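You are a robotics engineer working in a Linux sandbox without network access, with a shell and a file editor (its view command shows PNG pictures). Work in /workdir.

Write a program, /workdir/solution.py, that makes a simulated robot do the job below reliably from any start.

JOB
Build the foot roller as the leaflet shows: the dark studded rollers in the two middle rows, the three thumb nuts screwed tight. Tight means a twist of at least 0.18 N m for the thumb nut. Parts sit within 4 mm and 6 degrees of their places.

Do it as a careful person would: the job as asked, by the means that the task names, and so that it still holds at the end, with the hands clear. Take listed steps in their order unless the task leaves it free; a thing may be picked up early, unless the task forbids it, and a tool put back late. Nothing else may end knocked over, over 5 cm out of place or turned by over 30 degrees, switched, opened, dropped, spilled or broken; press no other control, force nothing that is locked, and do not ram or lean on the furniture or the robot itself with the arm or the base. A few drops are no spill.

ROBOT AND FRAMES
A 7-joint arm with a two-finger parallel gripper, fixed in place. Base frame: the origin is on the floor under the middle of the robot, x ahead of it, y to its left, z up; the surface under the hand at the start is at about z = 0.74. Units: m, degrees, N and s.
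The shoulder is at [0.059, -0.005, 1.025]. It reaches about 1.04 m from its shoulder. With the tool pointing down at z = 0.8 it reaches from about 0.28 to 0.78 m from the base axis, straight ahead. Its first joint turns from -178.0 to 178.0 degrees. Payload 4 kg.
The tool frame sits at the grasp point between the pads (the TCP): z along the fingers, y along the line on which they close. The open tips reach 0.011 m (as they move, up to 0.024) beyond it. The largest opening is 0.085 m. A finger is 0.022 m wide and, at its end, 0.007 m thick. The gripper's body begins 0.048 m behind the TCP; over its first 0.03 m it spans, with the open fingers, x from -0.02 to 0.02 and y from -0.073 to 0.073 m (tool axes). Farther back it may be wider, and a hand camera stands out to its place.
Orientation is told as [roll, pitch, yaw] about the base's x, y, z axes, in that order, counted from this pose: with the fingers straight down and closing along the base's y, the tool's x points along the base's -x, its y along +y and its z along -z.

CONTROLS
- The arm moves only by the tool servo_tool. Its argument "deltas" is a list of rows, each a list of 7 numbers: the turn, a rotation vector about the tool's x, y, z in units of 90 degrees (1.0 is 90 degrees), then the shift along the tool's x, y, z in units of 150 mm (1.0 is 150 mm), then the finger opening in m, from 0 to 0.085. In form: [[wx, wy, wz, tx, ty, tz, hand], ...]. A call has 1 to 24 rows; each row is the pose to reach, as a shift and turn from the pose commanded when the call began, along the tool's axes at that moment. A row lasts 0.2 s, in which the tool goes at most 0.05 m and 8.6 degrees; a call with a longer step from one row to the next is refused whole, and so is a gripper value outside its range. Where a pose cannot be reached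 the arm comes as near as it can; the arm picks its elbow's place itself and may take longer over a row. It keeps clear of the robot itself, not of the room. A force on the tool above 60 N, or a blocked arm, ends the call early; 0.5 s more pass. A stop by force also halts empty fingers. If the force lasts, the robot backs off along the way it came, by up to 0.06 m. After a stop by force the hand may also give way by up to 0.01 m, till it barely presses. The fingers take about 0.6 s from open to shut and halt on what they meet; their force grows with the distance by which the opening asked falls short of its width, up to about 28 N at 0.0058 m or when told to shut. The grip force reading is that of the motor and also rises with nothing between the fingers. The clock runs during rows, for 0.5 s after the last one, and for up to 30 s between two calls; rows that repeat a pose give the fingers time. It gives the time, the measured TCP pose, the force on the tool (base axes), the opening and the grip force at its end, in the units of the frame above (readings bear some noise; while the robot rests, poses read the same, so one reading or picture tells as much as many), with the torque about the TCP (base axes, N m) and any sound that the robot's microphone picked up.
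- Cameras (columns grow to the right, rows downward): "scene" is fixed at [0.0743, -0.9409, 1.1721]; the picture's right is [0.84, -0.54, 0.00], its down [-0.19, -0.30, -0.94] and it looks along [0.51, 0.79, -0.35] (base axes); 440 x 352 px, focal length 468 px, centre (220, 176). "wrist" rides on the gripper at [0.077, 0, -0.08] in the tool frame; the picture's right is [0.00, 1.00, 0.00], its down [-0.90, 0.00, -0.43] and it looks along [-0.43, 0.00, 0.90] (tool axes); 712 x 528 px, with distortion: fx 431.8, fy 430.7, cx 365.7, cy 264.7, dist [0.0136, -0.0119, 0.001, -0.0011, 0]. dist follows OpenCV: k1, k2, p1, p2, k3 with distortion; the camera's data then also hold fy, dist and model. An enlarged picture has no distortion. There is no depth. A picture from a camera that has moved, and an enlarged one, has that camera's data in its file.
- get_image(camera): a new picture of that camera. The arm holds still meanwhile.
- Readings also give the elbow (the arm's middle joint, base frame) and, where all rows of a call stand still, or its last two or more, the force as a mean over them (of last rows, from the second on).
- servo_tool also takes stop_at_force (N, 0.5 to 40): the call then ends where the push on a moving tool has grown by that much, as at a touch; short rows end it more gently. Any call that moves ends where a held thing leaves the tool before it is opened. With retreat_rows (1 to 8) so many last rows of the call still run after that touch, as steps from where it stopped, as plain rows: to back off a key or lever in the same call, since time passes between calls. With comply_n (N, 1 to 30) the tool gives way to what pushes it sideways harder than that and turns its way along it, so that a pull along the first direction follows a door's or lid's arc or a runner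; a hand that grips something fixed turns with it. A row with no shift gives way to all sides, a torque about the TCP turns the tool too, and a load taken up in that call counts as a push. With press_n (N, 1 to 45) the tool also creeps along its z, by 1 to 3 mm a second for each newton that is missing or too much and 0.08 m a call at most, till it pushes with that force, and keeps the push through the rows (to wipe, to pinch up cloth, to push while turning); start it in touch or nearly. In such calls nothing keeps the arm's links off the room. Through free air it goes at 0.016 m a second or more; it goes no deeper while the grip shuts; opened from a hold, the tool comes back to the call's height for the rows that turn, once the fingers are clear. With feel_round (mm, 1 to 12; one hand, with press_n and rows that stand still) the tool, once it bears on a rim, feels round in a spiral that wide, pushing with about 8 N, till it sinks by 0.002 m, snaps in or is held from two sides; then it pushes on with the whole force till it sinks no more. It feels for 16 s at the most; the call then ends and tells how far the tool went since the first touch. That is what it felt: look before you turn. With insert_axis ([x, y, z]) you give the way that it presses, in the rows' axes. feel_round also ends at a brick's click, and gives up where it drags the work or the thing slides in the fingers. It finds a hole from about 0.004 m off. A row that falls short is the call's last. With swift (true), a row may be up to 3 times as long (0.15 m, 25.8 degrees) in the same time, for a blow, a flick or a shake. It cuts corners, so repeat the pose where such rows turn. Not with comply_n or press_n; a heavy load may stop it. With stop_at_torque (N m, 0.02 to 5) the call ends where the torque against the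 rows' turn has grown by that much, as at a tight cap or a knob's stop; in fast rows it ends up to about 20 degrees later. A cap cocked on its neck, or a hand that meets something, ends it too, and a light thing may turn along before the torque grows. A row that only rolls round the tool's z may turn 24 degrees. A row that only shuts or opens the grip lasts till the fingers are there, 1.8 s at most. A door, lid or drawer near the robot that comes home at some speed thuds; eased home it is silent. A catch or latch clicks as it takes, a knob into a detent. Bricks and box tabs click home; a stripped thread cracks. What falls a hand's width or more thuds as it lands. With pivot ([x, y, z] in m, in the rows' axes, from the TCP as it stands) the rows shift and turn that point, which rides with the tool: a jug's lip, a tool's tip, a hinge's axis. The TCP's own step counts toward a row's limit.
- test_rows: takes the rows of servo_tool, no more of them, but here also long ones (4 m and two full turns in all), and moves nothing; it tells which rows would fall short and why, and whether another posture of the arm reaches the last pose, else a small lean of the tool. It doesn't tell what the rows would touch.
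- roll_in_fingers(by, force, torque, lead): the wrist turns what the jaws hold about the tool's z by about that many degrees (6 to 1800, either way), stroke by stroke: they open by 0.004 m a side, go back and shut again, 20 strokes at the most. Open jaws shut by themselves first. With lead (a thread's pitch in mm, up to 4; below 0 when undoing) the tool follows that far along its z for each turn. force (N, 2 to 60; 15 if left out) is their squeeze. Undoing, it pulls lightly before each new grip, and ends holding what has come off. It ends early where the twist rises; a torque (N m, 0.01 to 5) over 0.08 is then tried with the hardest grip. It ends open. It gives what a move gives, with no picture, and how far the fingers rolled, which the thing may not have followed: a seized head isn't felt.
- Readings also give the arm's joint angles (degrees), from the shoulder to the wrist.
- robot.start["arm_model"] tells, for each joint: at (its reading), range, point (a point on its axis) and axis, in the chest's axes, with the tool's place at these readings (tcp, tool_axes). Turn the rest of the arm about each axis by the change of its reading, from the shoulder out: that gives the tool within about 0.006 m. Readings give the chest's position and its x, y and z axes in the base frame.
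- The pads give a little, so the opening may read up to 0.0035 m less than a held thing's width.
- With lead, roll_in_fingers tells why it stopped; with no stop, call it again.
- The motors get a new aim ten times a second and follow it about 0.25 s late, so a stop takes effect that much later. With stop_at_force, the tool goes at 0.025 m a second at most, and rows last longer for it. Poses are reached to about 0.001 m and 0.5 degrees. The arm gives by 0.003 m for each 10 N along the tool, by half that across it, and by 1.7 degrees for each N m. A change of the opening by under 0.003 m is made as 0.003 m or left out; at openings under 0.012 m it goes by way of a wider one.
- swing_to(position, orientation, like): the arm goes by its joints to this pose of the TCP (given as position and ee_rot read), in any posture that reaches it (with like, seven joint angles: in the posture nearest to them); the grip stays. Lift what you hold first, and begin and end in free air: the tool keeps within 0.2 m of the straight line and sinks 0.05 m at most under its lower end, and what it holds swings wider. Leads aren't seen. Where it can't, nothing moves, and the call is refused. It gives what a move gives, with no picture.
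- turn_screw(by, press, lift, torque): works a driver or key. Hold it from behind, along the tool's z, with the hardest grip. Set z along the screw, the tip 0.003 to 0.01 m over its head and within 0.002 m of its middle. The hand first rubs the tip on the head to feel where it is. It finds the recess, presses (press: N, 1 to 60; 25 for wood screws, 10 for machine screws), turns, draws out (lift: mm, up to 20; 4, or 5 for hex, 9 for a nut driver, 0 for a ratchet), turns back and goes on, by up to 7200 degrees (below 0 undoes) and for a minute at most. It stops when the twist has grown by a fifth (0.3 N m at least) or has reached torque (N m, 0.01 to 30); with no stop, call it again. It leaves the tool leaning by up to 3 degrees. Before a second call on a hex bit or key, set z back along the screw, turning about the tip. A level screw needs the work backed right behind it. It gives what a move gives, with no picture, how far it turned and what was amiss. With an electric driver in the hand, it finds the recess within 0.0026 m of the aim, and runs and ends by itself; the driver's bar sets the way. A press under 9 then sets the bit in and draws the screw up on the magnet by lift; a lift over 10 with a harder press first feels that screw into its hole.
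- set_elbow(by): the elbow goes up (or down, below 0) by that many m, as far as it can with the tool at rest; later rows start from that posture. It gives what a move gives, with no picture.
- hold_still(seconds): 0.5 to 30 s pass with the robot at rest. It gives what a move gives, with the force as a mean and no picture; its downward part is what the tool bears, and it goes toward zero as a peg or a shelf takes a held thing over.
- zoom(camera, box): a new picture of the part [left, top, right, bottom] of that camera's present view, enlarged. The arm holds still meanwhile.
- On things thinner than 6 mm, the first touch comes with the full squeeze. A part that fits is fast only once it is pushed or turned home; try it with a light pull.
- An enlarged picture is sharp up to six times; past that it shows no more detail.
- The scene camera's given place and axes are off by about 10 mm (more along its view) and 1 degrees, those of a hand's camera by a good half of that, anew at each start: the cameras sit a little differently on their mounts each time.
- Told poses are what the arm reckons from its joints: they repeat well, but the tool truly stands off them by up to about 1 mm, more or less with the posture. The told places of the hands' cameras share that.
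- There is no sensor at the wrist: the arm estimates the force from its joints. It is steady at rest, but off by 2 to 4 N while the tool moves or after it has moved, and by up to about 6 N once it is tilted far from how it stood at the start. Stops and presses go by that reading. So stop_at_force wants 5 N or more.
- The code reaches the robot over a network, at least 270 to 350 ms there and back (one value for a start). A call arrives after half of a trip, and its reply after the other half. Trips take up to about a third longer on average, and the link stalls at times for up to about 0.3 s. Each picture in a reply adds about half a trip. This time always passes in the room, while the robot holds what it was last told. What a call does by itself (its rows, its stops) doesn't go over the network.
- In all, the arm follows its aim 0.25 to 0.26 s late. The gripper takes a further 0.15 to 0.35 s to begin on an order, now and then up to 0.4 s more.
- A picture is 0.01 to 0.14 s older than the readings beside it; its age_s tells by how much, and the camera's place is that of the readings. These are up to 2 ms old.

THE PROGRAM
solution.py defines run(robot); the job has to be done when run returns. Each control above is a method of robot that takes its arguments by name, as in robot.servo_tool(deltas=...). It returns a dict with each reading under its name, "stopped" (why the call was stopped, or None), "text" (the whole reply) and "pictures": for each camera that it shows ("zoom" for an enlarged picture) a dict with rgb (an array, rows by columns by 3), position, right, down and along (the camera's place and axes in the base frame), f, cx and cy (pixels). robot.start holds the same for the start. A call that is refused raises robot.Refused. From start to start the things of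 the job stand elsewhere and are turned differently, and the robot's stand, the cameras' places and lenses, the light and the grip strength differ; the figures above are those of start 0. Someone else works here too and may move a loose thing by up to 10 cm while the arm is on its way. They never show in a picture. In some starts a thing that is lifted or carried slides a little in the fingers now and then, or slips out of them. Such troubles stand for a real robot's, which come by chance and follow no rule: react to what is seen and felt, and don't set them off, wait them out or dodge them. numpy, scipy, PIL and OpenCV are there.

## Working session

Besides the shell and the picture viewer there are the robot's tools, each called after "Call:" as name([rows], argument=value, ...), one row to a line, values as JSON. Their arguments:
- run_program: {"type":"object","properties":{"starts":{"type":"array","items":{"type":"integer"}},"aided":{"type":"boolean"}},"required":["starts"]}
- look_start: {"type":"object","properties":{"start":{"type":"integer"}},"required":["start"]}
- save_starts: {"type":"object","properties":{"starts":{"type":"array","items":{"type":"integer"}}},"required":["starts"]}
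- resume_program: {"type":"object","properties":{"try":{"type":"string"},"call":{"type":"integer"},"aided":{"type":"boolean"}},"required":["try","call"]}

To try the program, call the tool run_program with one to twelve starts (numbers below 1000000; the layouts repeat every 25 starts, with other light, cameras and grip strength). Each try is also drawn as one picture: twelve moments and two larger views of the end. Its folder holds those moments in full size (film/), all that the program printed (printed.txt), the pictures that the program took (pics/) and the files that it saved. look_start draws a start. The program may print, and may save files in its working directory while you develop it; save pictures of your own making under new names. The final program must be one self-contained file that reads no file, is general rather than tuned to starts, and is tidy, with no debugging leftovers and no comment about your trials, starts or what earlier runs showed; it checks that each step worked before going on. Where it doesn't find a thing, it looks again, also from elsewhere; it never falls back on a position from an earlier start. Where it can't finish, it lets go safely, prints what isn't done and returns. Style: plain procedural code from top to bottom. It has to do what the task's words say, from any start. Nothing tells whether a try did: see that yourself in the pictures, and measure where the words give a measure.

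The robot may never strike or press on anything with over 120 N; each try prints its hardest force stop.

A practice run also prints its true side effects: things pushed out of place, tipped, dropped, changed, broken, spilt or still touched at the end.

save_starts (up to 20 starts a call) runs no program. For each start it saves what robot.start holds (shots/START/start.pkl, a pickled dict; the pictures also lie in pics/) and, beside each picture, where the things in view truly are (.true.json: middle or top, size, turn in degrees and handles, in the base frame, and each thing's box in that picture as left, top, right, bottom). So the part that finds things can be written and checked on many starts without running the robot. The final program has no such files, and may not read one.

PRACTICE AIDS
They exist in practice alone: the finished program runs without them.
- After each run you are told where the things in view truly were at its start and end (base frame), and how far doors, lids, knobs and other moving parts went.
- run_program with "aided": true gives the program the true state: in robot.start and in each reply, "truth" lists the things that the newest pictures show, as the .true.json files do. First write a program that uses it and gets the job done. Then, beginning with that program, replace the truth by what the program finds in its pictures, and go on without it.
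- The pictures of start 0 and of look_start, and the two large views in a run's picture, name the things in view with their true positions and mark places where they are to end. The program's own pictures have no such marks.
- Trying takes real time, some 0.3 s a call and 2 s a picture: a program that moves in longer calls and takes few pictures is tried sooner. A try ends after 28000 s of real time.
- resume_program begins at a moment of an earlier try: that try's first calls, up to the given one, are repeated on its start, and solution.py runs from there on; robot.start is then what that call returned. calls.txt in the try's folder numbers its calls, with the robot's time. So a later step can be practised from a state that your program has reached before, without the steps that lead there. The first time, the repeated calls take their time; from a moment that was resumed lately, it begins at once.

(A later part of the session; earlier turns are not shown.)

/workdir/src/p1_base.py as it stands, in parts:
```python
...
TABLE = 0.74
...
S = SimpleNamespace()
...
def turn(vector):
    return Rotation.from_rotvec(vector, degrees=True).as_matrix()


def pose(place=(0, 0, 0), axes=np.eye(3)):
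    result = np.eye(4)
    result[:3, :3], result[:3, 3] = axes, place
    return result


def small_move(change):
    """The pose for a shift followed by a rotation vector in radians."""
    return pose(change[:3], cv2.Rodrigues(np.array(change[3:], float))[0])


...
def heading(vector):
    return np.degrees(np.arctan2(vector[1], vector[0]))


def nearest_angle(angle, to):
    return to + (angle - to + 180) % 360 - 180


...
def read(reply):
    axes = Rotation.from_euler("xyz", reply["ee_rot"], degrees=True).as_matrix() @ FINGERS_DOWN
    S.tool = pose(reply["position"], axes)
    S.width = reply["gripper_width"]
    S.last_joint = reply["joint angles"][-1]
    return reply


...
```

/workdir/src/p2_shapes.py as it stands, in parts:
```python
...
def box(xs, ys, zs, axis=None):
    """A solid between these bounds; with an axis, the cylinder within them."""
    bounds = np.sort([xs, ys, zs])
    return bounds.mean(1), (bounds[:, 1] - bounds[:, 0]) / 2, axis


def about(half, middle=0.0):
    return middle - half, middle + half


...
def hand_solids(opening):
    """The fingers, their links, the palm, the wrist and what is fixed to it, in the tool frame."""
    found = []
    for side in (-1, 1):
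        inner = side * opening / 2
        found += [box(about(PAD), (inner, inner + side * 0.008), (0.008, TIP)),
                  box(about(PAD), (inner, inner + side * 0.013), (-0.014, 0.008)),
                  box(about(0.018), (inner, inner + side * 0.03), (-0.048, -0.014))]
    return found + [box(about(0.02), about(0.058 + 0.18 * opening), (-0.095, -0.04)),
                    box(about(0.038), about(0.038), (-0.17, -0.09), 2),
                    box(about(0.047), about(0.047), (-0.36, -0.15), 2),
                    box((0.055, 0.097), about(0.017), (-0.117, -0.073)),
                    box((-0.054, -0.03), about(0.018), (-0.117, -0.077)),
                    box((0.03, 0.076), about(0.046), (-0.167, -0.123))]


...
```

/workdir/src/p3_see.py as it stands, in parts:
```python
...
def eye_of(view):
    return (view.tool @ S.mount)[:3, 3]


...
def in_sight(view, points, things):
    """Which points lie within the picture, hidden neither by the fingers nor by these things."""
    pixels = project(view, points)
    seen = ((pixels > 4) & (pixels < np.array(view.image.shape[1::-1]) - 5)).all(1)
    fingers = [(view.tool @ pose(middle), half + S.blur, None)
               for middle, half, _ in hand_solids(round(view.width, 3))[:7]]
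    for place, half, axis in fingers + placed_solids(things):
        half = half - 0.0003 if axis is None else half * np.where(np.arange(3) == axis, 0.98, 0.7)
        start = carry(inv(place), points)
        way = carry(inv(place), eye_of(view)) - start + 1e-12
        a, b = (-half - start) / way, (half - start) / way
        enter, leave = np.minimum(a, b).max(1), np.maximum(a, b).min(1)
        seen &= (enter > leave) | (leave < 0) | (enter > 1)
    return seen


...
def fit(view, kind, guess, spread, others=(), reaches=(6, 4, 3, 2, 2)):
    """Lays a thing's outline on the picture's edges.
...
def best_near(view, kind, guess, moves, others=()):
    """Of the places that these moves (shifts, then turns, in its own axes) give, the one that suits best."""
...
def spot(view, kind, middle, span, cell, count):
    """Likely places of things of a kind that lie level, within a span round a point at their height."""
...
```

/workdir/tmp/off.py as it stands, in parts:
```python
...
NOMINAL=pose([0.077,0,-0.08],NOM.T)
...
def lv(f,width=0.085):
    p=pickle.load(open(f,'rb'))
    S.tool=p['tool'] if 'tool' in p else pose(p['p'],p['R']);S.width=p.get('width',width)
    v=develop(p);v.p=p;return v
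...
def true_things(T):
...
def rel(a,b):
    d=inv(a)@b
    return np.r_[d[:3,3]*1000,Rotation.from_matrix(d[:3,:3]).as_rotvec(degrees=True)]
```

View /workdir/tmp/a.png

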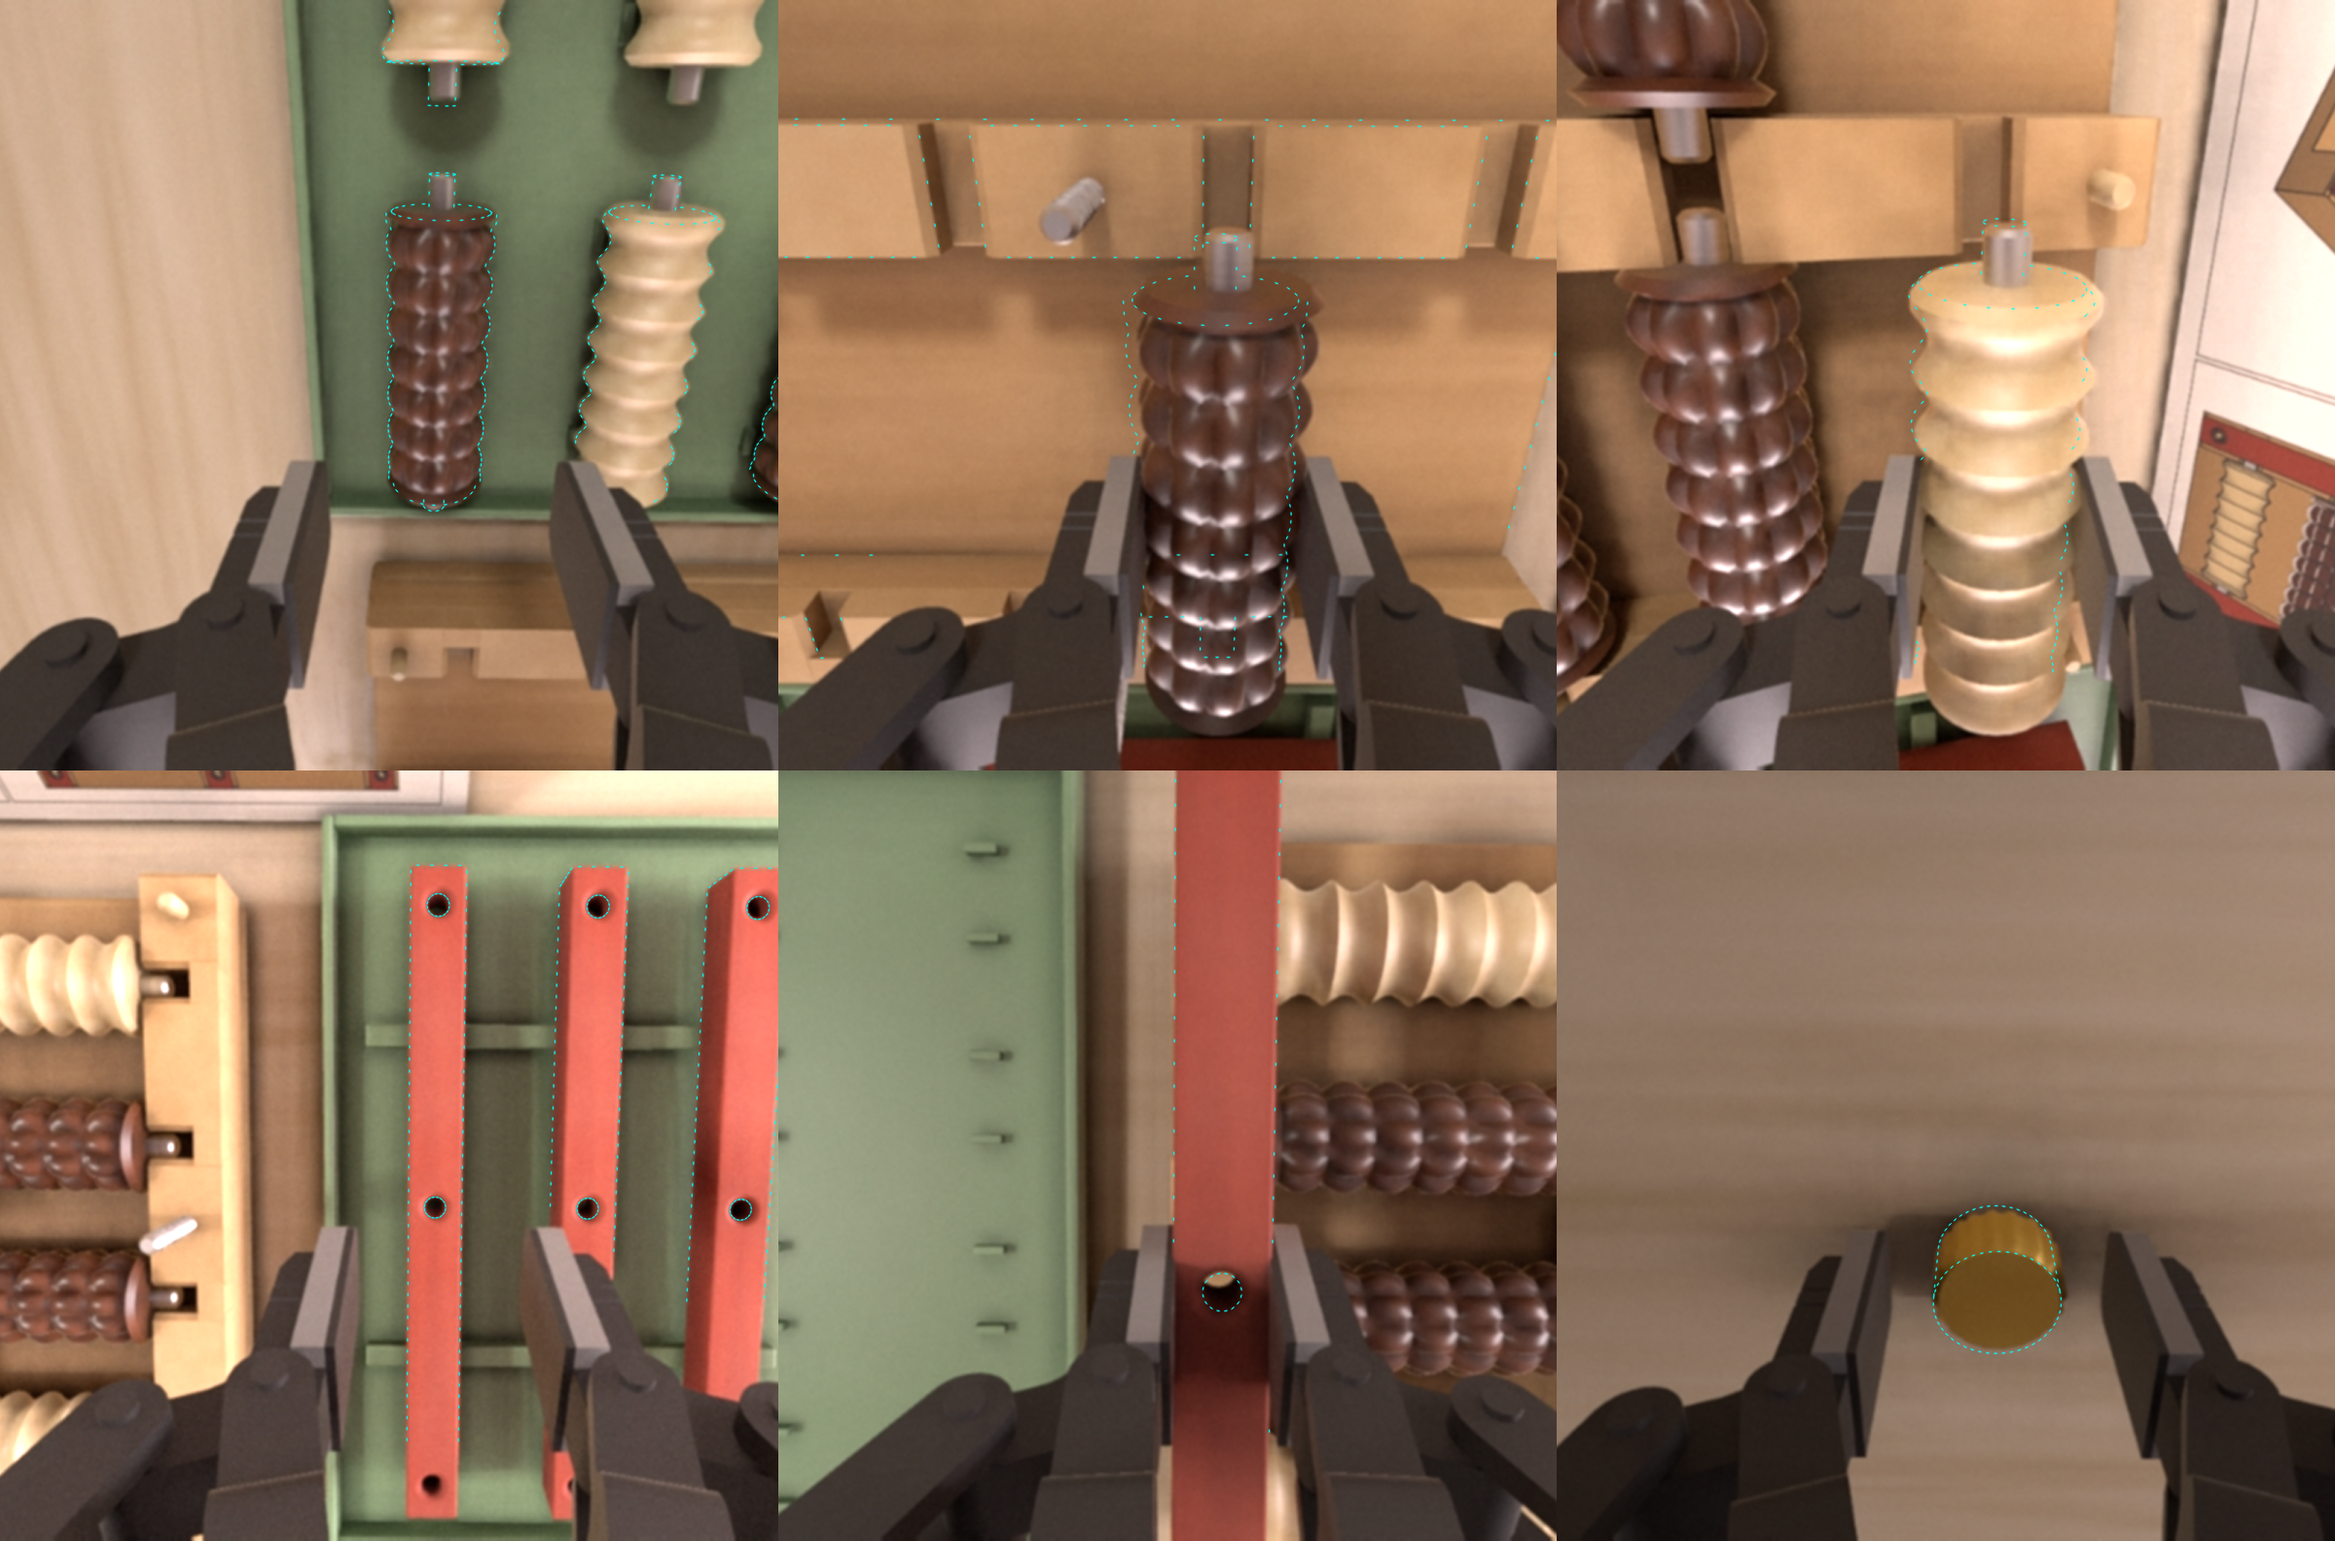

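```bash
cd /workdir && python - <<'E'
s=open('src/p2_shapes.py').read()
s=s.replace('''                  box(about(0.018), (inner, inner + side * 0.03), (-0.048, -0.014))]
    return found + [box(about(0.02), about(0.058 + 0.18 * opening), (-0.095, -0.04)),
''','''                  box(about(0.018), (inner, inner + side * 0.03), (-0.04, -0.014)),
                  box(about(0.02), (inner, side * (0.058 + 0.18 * opening)), (-0.095, -0.04))]
    return found + [box(about(0.02), about(0.04), (-0.095, -0.048)),
''')
open('src/p2_shapes.py','w').write(s)
s=open('src/p3_see.py').read()
s=s.replace('3))[:7]]','3))[:8]]')
open('src/p3_see.py','w').write(s)
E
cat > tmp/t2.py <<'E'
exec(open('/workdir/tmp/off.py').read())
def solve(sight,frame):
    def errors(p):
        out=[p[:3]/0.008,p[3:6]/0.012]
        for tool,seen in sight:
            off=inv(frame@small_move([p[6],p[7],0,0,0,p[8]]))@tool@NOMINAL@small_move(p[:6])@seen
            out+=[off[:3,3]/0.0005,Rotation.from_matrix(off[:3,:3]).as_rotvec()/0.003]
        return np.concatenate(out)
    r=least_squares(errors,np.zeros(9),x_scale=0.01,loss='soft_l1');p=r.x
    return NOMINAL@small_move(p[:6]),frame@small_move([p[6],p[7],0,0,0,p[8]]),r.fun[6:].reshape(-1,6)
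M={}
for st in (3,5,6,9,20,22):
    S.mount=NOMINAL;S.blur=0.006
    V=[lv(f'runs/009_start{st}/v{k:03d}.pkl') for k in range(1,15)]
    S.table_tint=np.median(np.vstack([v.tints[:300:4,::4].reshape(-1,3) for v in V[4:7]]),0)
    T=[t for t in true_things(V[7].p['truth']) if t.kind=='frame'][0]
    best=None
    for v in V[:3]:
        t0=time.time()
        c=spot(v,'frame',np.r_[eye_of(v)[:2]+[0.03,0],TABLE],0.32,0.003,3)
        for g in c:
            r=fit(v,'frame',g,(.01,.01,.01,1,1,3),reaches=(8,6,4,3,2,2))
            print(st,'spot',rel(T.place,g)[[0,1,5]],rel(T.place,r.place),round(r.match,2),round(r.share,2),round(time.time()-t0,1))
            if best is None or r.match*r.share>best[1].match*best[1].share:best=v,r
    v,r=best
    y=nearest_angle(2*heading(r.place[:3,0]),0)/2
    if abs(nearest_angle(heading(r.place[:3,0]),0))>90:r.place=r.place@pose(axes=turn(180*Z))
    frame=pose([*r.place[:2,3],TABLE],turn(y*Z))
    sight=[(v.tool,inv(v.tool@S.mount)@r.place)]
    S.mount,frame,_=solve(sight,frame)
    for v in V[7:]:
        g=best_near(v,'frame',frame,[np.arange(-.012,.0121,.001)]*2+[(-.006,0,.006),(0,),(0,),(0,)])
        r=fit(v,'frame',g,(.005,.005,.005,1,1,1),reaches=(6,4,3,2,2,2))
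        print('   ',rel(frame,r.place),round(r.match,2),round(r.share,2))
        sight.append((v.tool,inv(v.tool@S.mount)@r.place))
        S.mount,frame,res=solve(sight,frame);S.blur=0.002
    print(st,'mount',rel(NOMINAL,S.mount),'frame',rel(T.place,frame),'rms',np.sqrt((res**2).mean(0))*[.5,.5,.5,.17,.17,.17])
    for sub in ([0,2,4,7],[0,2,3,4,7],[0,1,2,4,6,7],[0,2,3,7]):
        m,f,_=solve([sight[i] for i in sub],frame);print('   sub',sub,rel(S.mount,m))
    M[st]=(S.mount,frame,S.table_tint)
pickle.dump(M,open('tmp/mounts.pkl','wb'))
E
python tmp/t2.py
```

```text
3 spot [  6.61  93.3  179.1 ] [  6.05  94.88   1.38   2.14  -1.96 178.53] 0.06 0.46 0.1
3 spot [  6.61 153.3   88.57] [  6.5  149.1   -4.34  -0.52   1.06  89.29] 0.08 0.68 0.2
3 spot [ 54.61  93.3  179.1 ] [  54.66   93.24    1.05    0.9    -0.54 -179.84] 0.08 0.57 0.2
3 spot [ 7.5  -2.16  0.  ] [ 2.89 -1.49 -2.3  -0.07 -0.28 -0.  ] 0.73 0.78 0.1
3 spot [64.5  -2.16  0.  ] [64.26 -1.51 -2.03 -0.24 -0.16 -0.01] 0.3 0.89 0.2
3 spot [   7.5  -131.16  179.1 ] [   3.43 -125.96   12.11    1.83   -2.23  178.97] 0.14 0.76 0.2
3 spot [  31.09 -147.7     0.  ] [  26.85 -145.28    0.68   -0.72   -0.19   -0.55] 0.13 0.76 0.1
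3 spot [   1.09 -147.7     0.  ] [  -1.61 -149.7     8.3    -2.35   -0.06    0.08] 0.15 0.66 0.2
3 spot [  28.09 -174.7     1.97] [  28.   -174.56   -0.64    0.95   -0.06    2.65] 0.05 0.82 0.2
    [-2.59 -0.26 -1.08 -0.1   0.44  0.02] 0.66 0.57
    [-1.18 -0.07 -0.27 -0.18  0.03 -0.02] 0.76 0.5
    [ 0.3   0.38 -0.33  0.18  0.16 -0.09] 0.77 0.67
    [-0.22  0.72 -0.12  0.25  0.12  0.03] 0.76 0.63
    [-0.65  0.82 -0.09  0.12  0.35  0.11] 0.76 0.69
    [-0.47 -0.61 -0.64 -0.24  0.37 -0.1 ] 0.77 0.59
    [ 0.44 -0.51  0.36 -0.16  0.27  0.02] 0.72 0.5
3 mount [-0.6   1.56 -2.96 -0.21 -0.04 -0.16] frame [-0.97  0.2   0.    0.    0.    0.15] rms [0.32 0.47 0.24 0.14 0.21 0.03]
   sub [0, 2, 4, 7] [-0.21 -0.4   0.09 -0.06 -0.02 -0.11]
   sub [0, 2, 3, 4, 7] [-0.06 -0.21  0.06 -0.04 -0.03  0.02]
   sub [0, 1, 2, 4, 6, 7] [ 0.02 -0.17 -0.04 -0.03 -0.02  0.1 ]
   sub [0, 2, 3, 7] [ 0.08 -0.27  0.11 -0.05 -0.06  0.11]
5 spot [ 16.92 153.8   86.6 ] [ 15.6  154.55   2.03  -0.26  -0.05  87.01] 0.08 0.69 0.1
5 spot [ 40.92 153.8    0.  ] [ 41.46 155.95   2.95  -0.96  -1.56  -0.61] 0.05 0.68 0.2
5 spot [ 52.92 153.8   90.54] [ 51.01 154.49   5.06   1.4   -0.97  90.81] 0.05 0.76 0.2
5 spot [6.12 5.2  0.  ] [-0.62  4.79  9.04  0.06  0.34  0.1 ] 0.74 0.72 0.1
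5 spot [  3.12 -21.8    0.  ] [  0.84 -22.88  -0.79  -4.79  -0.81   0.03] 0.36 0.8 0.2
5 spot [   3.12 -153.8     0.  ] [   2.88 -152.71   -0.04    1.7    -0.09    0.56] 0.1 0.69 0.2
5 spot [  41.22 -138.06    0.  ] [  44.64 -136.79   -1.08   -0.29   -1.     -0.49] 0.09 0.69 0.1
5 spot [ 50.22 -81.06   0.  ] [ 49.35 -79.03  -5.66  -0.23   0.85   0.43] 0.19 0.53 0.2
5 spot [  8.22 -81.06   0.  ] [  5.99 -80.31  -4.01  -0.57   0.56   0.35] 0.26 0.42 0.2
    [ 3.22 -6.8   0.79 -0.08  0.2   0.19] 0.66 0.56
    [-0.84  0.01  0.83 -0.08  0.14 -0.01] 0.75 0.51
    [ 0.78  0.03 -0.38  0.02 -0.07  0.08] 0.76 0.66
    [ 0.16 -0.28 -0.01 -0.02 -0.1  -0.02] 0.75 0.63
    [-0.35 -0.53  0.51 -0.09  0.16 -0.09] 0.75 0.64
    [-0.08  0.33 -0.14  0.01  0.03 -0.04] 0.75 0.58
    [ 0.5  -0.31  0.24 -0.05 -0.14  0.04] 0.77 0.51
5 mount [ 5.18  2.01 10.59  0.25 -0.07  0.04] frame [ 0.7  -0.24  0.    0.    0.    0.13] rms [0.21 0.23 0.59 0.06 0.1  0.05]
   sub [0, 2, 4, 7] [-0.04 -0.1  -0.18  0.02  0.03  0.09]
   sub [0, 2, 3, 4, 7] [-0.07 -0.11 -0.21  0.    0.01 -0.02]
   sub [0, 1, 2, 4, 6, 7] [-0.02 -0.09 -0.04 -0.01  0.01 -0.02]
   sub [0, 2, 3, 7] [-0.05  0.01 -0.24  0.03  0.01 -0.03]
6 spot [  19.37  100.57 -179.9 ] [ 20.    96.99  -8.99  -0.17   0.97 179.98] 0.07 0.43 0.1
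6 spot [ 42.48 151.98   1.  ] [ 44.77 151.03  -1.61   1.4   -2.12   1.73] 0.22 0.53 0.2
6 spot [   6.9   127.36 -179.9 ] [  12.36  122.29   -8.16    2.03    0.2  -179.19] 0.3 0.44 0.2
6 spot [  16.17    1.84 -179.9 ] [  11.24    4.8    -4.63    0.79    0.63 -179.71] 0.73 0.85 0.1
6 spot [ -40.83    0.85 -179.9 ] [ -41.09    4.5    -4.82    0.06    0.46 -179.75] 0.49 0.79 0.2
6 spot [  73.16    2.84 -179.9 ] [  72.96    5.02   -3.94    1.48    0.5  -179.77] 0.32 0.92 0.2
6 spot [  46.25 -145.85    1.  ] [  47.74 -148.7     2.65    0.59   -0.32    0.75] 0.13 0.83 0.1
6 spot [  10.2  -143.48 -179.9 ] [   9.17 -144.82    3.59   -0.98    0.56 -179.05] 0.03 0.73 0.2
6 spot [  45.78 -118.86    1.  ] [  45.15 -119.44    7.3    -0.65   -0.26    0.54] 0.17 0.82 0.2
    [-3.7  -9.63 -3.63 -0.23 -0.14 -0.11] 0.75 0.57
    [-0.07  0.48  0.03 -0.14  0.01  0.01] 0.82 0.5
    [ 0.12  0.16 -0.26  0.2   0.01 -0.01] 0.83 0.65
    [-0.16 -0.46 -0.11  0.04 -0.08 -0.08] 0.79 0.64
    [-1.17 -0.69 -0.15  0.04  0.29  0.03] 0.8 0.68
    [-0.1   0.8  -0.38 -0.03  0.18 -0.13] 0.78 0.58
    [-0.02 -0.26 -0.08 -0.01  0.1   0.01] 0.74 0.5
6 mount [ 2.76  5.7  -5.67 -0.62  0.49  0.36] frame [ 0.22 -1.82  0.    0.    0.   -0.16] rms [0.42 0.31 0.16 0.06 0.13 0.05]
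   sub [0, 2, 4, 7] [ 0.03 -0.35  0.05 -0.03 -0.02 -0.19]
   sub [0, 2, 3, 4, 7] [ 0.17 -0.22  0.01 -0.01 -0.02 -0.01]
   sub [0, 1, 2, 4, 6, 7] [ 0.1  -0.07  0.01 -0.02 -0.01 -0.05]
   sub [0, 2, 3, 7] [ 0.23 -0.11  0.02  0.01 -0.02 -0.02]
9 spot [ 36.68 154.83  -3.  ] [ 38.2  156.79   2.99  -0.42  -0.73  -2.37] 0.12 0.69 0.1
9 spot [ 9.57 96.17 -1.03] [  6.41 100.16   6.85   0.69   1.62  -1.13] 0.07 0.44 0.2
9 spot [ 18.23 146.79  85.57] [ 17.71 141.68  -4.47  -2.28   1.72  85.53] 0.1 0.66 0.2
9 spot [ 6.98 -1.15  0.94] [ 2.4  -1.43 -5.49 -0.21 -0.26  0.29] 0.72 0.77 0.1
9 spot [64.05 -1.14  0.94] [64.21 -1.13 -4.86 -0.2  -0.69  0.26] 0.29 0.89 0.2
9 spot [   6.22 -130.29   -1.03] [   4.82 -127.68    9.06    3.35    0.37   -0.58] 0.06 0.77 0.2
9 spot [  19.98 -151.16   -1.03] [  22.43 -146.66   -6.69    1.08   -0.51   -2.02] 0.09 0.75 0.1
9 spot [ -22.12 -151.96   -3.  ] [ -18.92 -148.9    -5.08    1.07    0.69   -3.  ] 0.01 0.65 0.2
9 spot [ 16.81 -96.92  -1.03] [ 28.51 -88.37 -15.82  -0.7   -1.97  -2.74] 0.2 0.54 0.2
    [-0.25  0.38  0.04  0.06 -0.03 -0.02] 0.64 0.57
    [-0.77 -0.2  -0.1  -0.18  0.22 -0.06] 0.75 0.5
    [ 0.33  0.24 -0.14  0.18  0.03 -0.08] 0.76 0.69
    [-0.21  0.25  0.09  0.12 -0.03  0.02] 0.74 0.64
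    [-0.3  -0.04  0.49 -0.04  0.25 -0.05] 0.75 0.7
    [-0.43 -0.48 -0.27 -0.22  0.23 -0.03] 0.75 0.59
    [-0.01 -0.27  0.53 -0.34  0.01  0.03] 0.71 0.5
9 mount [ 0.01  0.15 -5.57 -0.19 -0.2   0.46] frame [ 0.03  0.36  0.    0.    0.   -0.19] rms [0.19 0.18 0.24 0.15 0.13 0.03]
   sub [0, 2, 4, 7] [-0.28 -0.44  0.02 -0.07 -0.   -0.33]
   sub [0, 2, 3, 4, 7] [-0.1  -0.34 -0.   -0.07  0.01 -0.05]
   sub [0, 1, 2, 4, 6, 7] [-0.01 -0.16 -0.07 -0.02 -0.   -0.04]
   sub [0, 2, 3, 7] [-0.03 -0.25 -0.01 -0.05 -0.01 -0.01]
20 spot [  10.8   -28.08 -178.9 ] [   9.68  -24.36    3.11    0.78    0.16 -179.42] 0.11 0.45 0.1
20 spot [   9.3   100.95 -178.9 ] [  11.6    98.51   -4.82    0.65   -1.1  -179.12] 0.03 0.78 0.2
20 spot [  67.87  -29.09 -178.9 ] [  64.2   -25.32    1.81    0.23   -0.4  -179.63] 0.04 0.57 0.2
20 spot [   9.63   11.3  -178.9 ] [   8.42    8.78    2.59   -4.1    -0.25 -179.01] 0.1 0.88 0.1
20 spot [  11.24 -120.72 -178.9 ] [  11.17 -118.37    3.76   -0.48   -1.35 -179.62] 0.32 0.85 0.2
20 spot [  66.7    10.29 -178.9 ] [  65.05    8.08   -0.36    2.36   -0.2  -179.32] 0.09 0.94 0.2
    [-9.61 -8.84 -0.81 -0.41 -0.18 -0.24] 0.71 0.33
    [-0.37 -0.23 -1.47 -0.28 -0.31  0.01] 0.69 0.54
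    [-7.48 -0.54  0.49  0.28 -0.16 -0.12] 0.69 0.46
    [-3.55 -0.66 -0.46 -0.03  0.08  0.04] 0.69 0.44
    [-1.35 -0.22  0.07  0.1   0.22  0.01] 0.69 0.48
    [-0.94  0.14 -0.6   0.31  0.7  -0.12] 0.56 0.77
    [ 0.48 -1.07  1.19 -0.3  -0.03  0.01] 0.78 0.14
20 mount [ 0.75  1.22  2.29 -0.21 -0.16  0.09] frame [   0.36 -118.4     0.      0.      0.      0.33] rms [2.95 0.33 0.53 0.29 0.32 0.05]
   sub [0, 2, 4, 7] [-0.07 -0.02  0.19  0.05 -0.03 -0.27]
   sub [0, 2, 3, 4, 7] [ 0.11 -0.13  0.05  0.01 -0.02 -0.  ]
   sub [0, 1, 2, 4, 6, 7] [ 0.19  0.05 -0.    0.   -0.03  0.09]
   sub [0, 2, 3, 7] [ 0.08  0.23  0.21  0.06 -0.01 -0.03]
22 spot [  -2.62   98.82 -178.86] [ -5.61 102.66   5.18  -0.14  -0.98 179.3 ] 0.06 0.43 0.1
22 spot [ 16.92 163.34   4.  ] [ 15.91 163.47   3.98  -0.23  -1.95   3.44] 0.12 0.63 0.2
22 spot [ -3.82 158.88  90.6 ] [ -3.54 155.23  -6.34  -0.82   1.06  89.89] 0.1 0.67 0.2
22 spot [  0.13   1.53 179.17] [ -3.29   0.87  -8.78   0.12  -0.34 179.14] 0.69 0.75 0.1
22 spot [  -2.84 -127.99  179.17] [  -5.28 -127.81    0.04   -1.23    0.95  178.82] 0.05 0.67 0.2
22 spot [ 57.41  -0.48 179.17] [ 59.78  -0.09  -7.25  -3.13  -0.08 179.2 ] 0.27 0.87 0.2
22 spot [  42.45 -139.76 -176.9 ] [  47.5  -136.34   -5.6     1.26   -1.3  -177.64] 0.13 0.75 0.1
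22 spot [   6.54 -142.27 -176.9 ] [   7.15 -136.92   -8.53   -1.26    0.04 -176.5 ] 0.12 0.62 0.2
22 spot [  84.56 -139.82 -176.9 ] [  84.42 -137.7    -3.3     0.53   -0.33 -177.08] 0.0 0.82 0.2
    [1.66 2.66 1.83 0.06 0.23 0.03] 0.65 0.66
    [ 0.12  0.17  0.59 -0.24  0.09 -0.05] 0.73 0.49
    [ 1.55 -0.75  0.11 -0.03 -0.05  0.06] 0.74 0.72
    [-0.01 -0.22  0.32 -0.05 -0.03 -0.04] 0.73 0.64
    [-0.33 -0.24  0.75  0.06  0.07 -0.03] 0.74 0.7
    [ 0.17 -0.09 -0.38 -0.14 -0.05 -0.02] 0.7 0.68
    [-0.14 -0.23  0.56 -0.12 -0.03  0.04] 0.7 0.5
22 mount [-0.9  -3.04 -7.46  0.12  0.15 -0.52] frame [ 0.15  0.25  0.    0.    0.   -0.39] rms [0.33 0.21 0.45 0.11 0.06 0.03]
   sub [0, 2, 4, 7] [ 0.59 -0.26  0.01 -0.03 -0.01  0.46]
   sub [0, 2, 3, 4, 7] [ 0.15 -0.25  0.03 -0.05 -0.01  0.03]
   sub [0, 1, 2, 4, 6, 7] [ 0.09  0.01 -0.13  0.01 -0.01  0.04]
   sub [0, 2, 3, 7] [ 0.13 -0.2  -0.01 -0.03 -0.    0.02]
```

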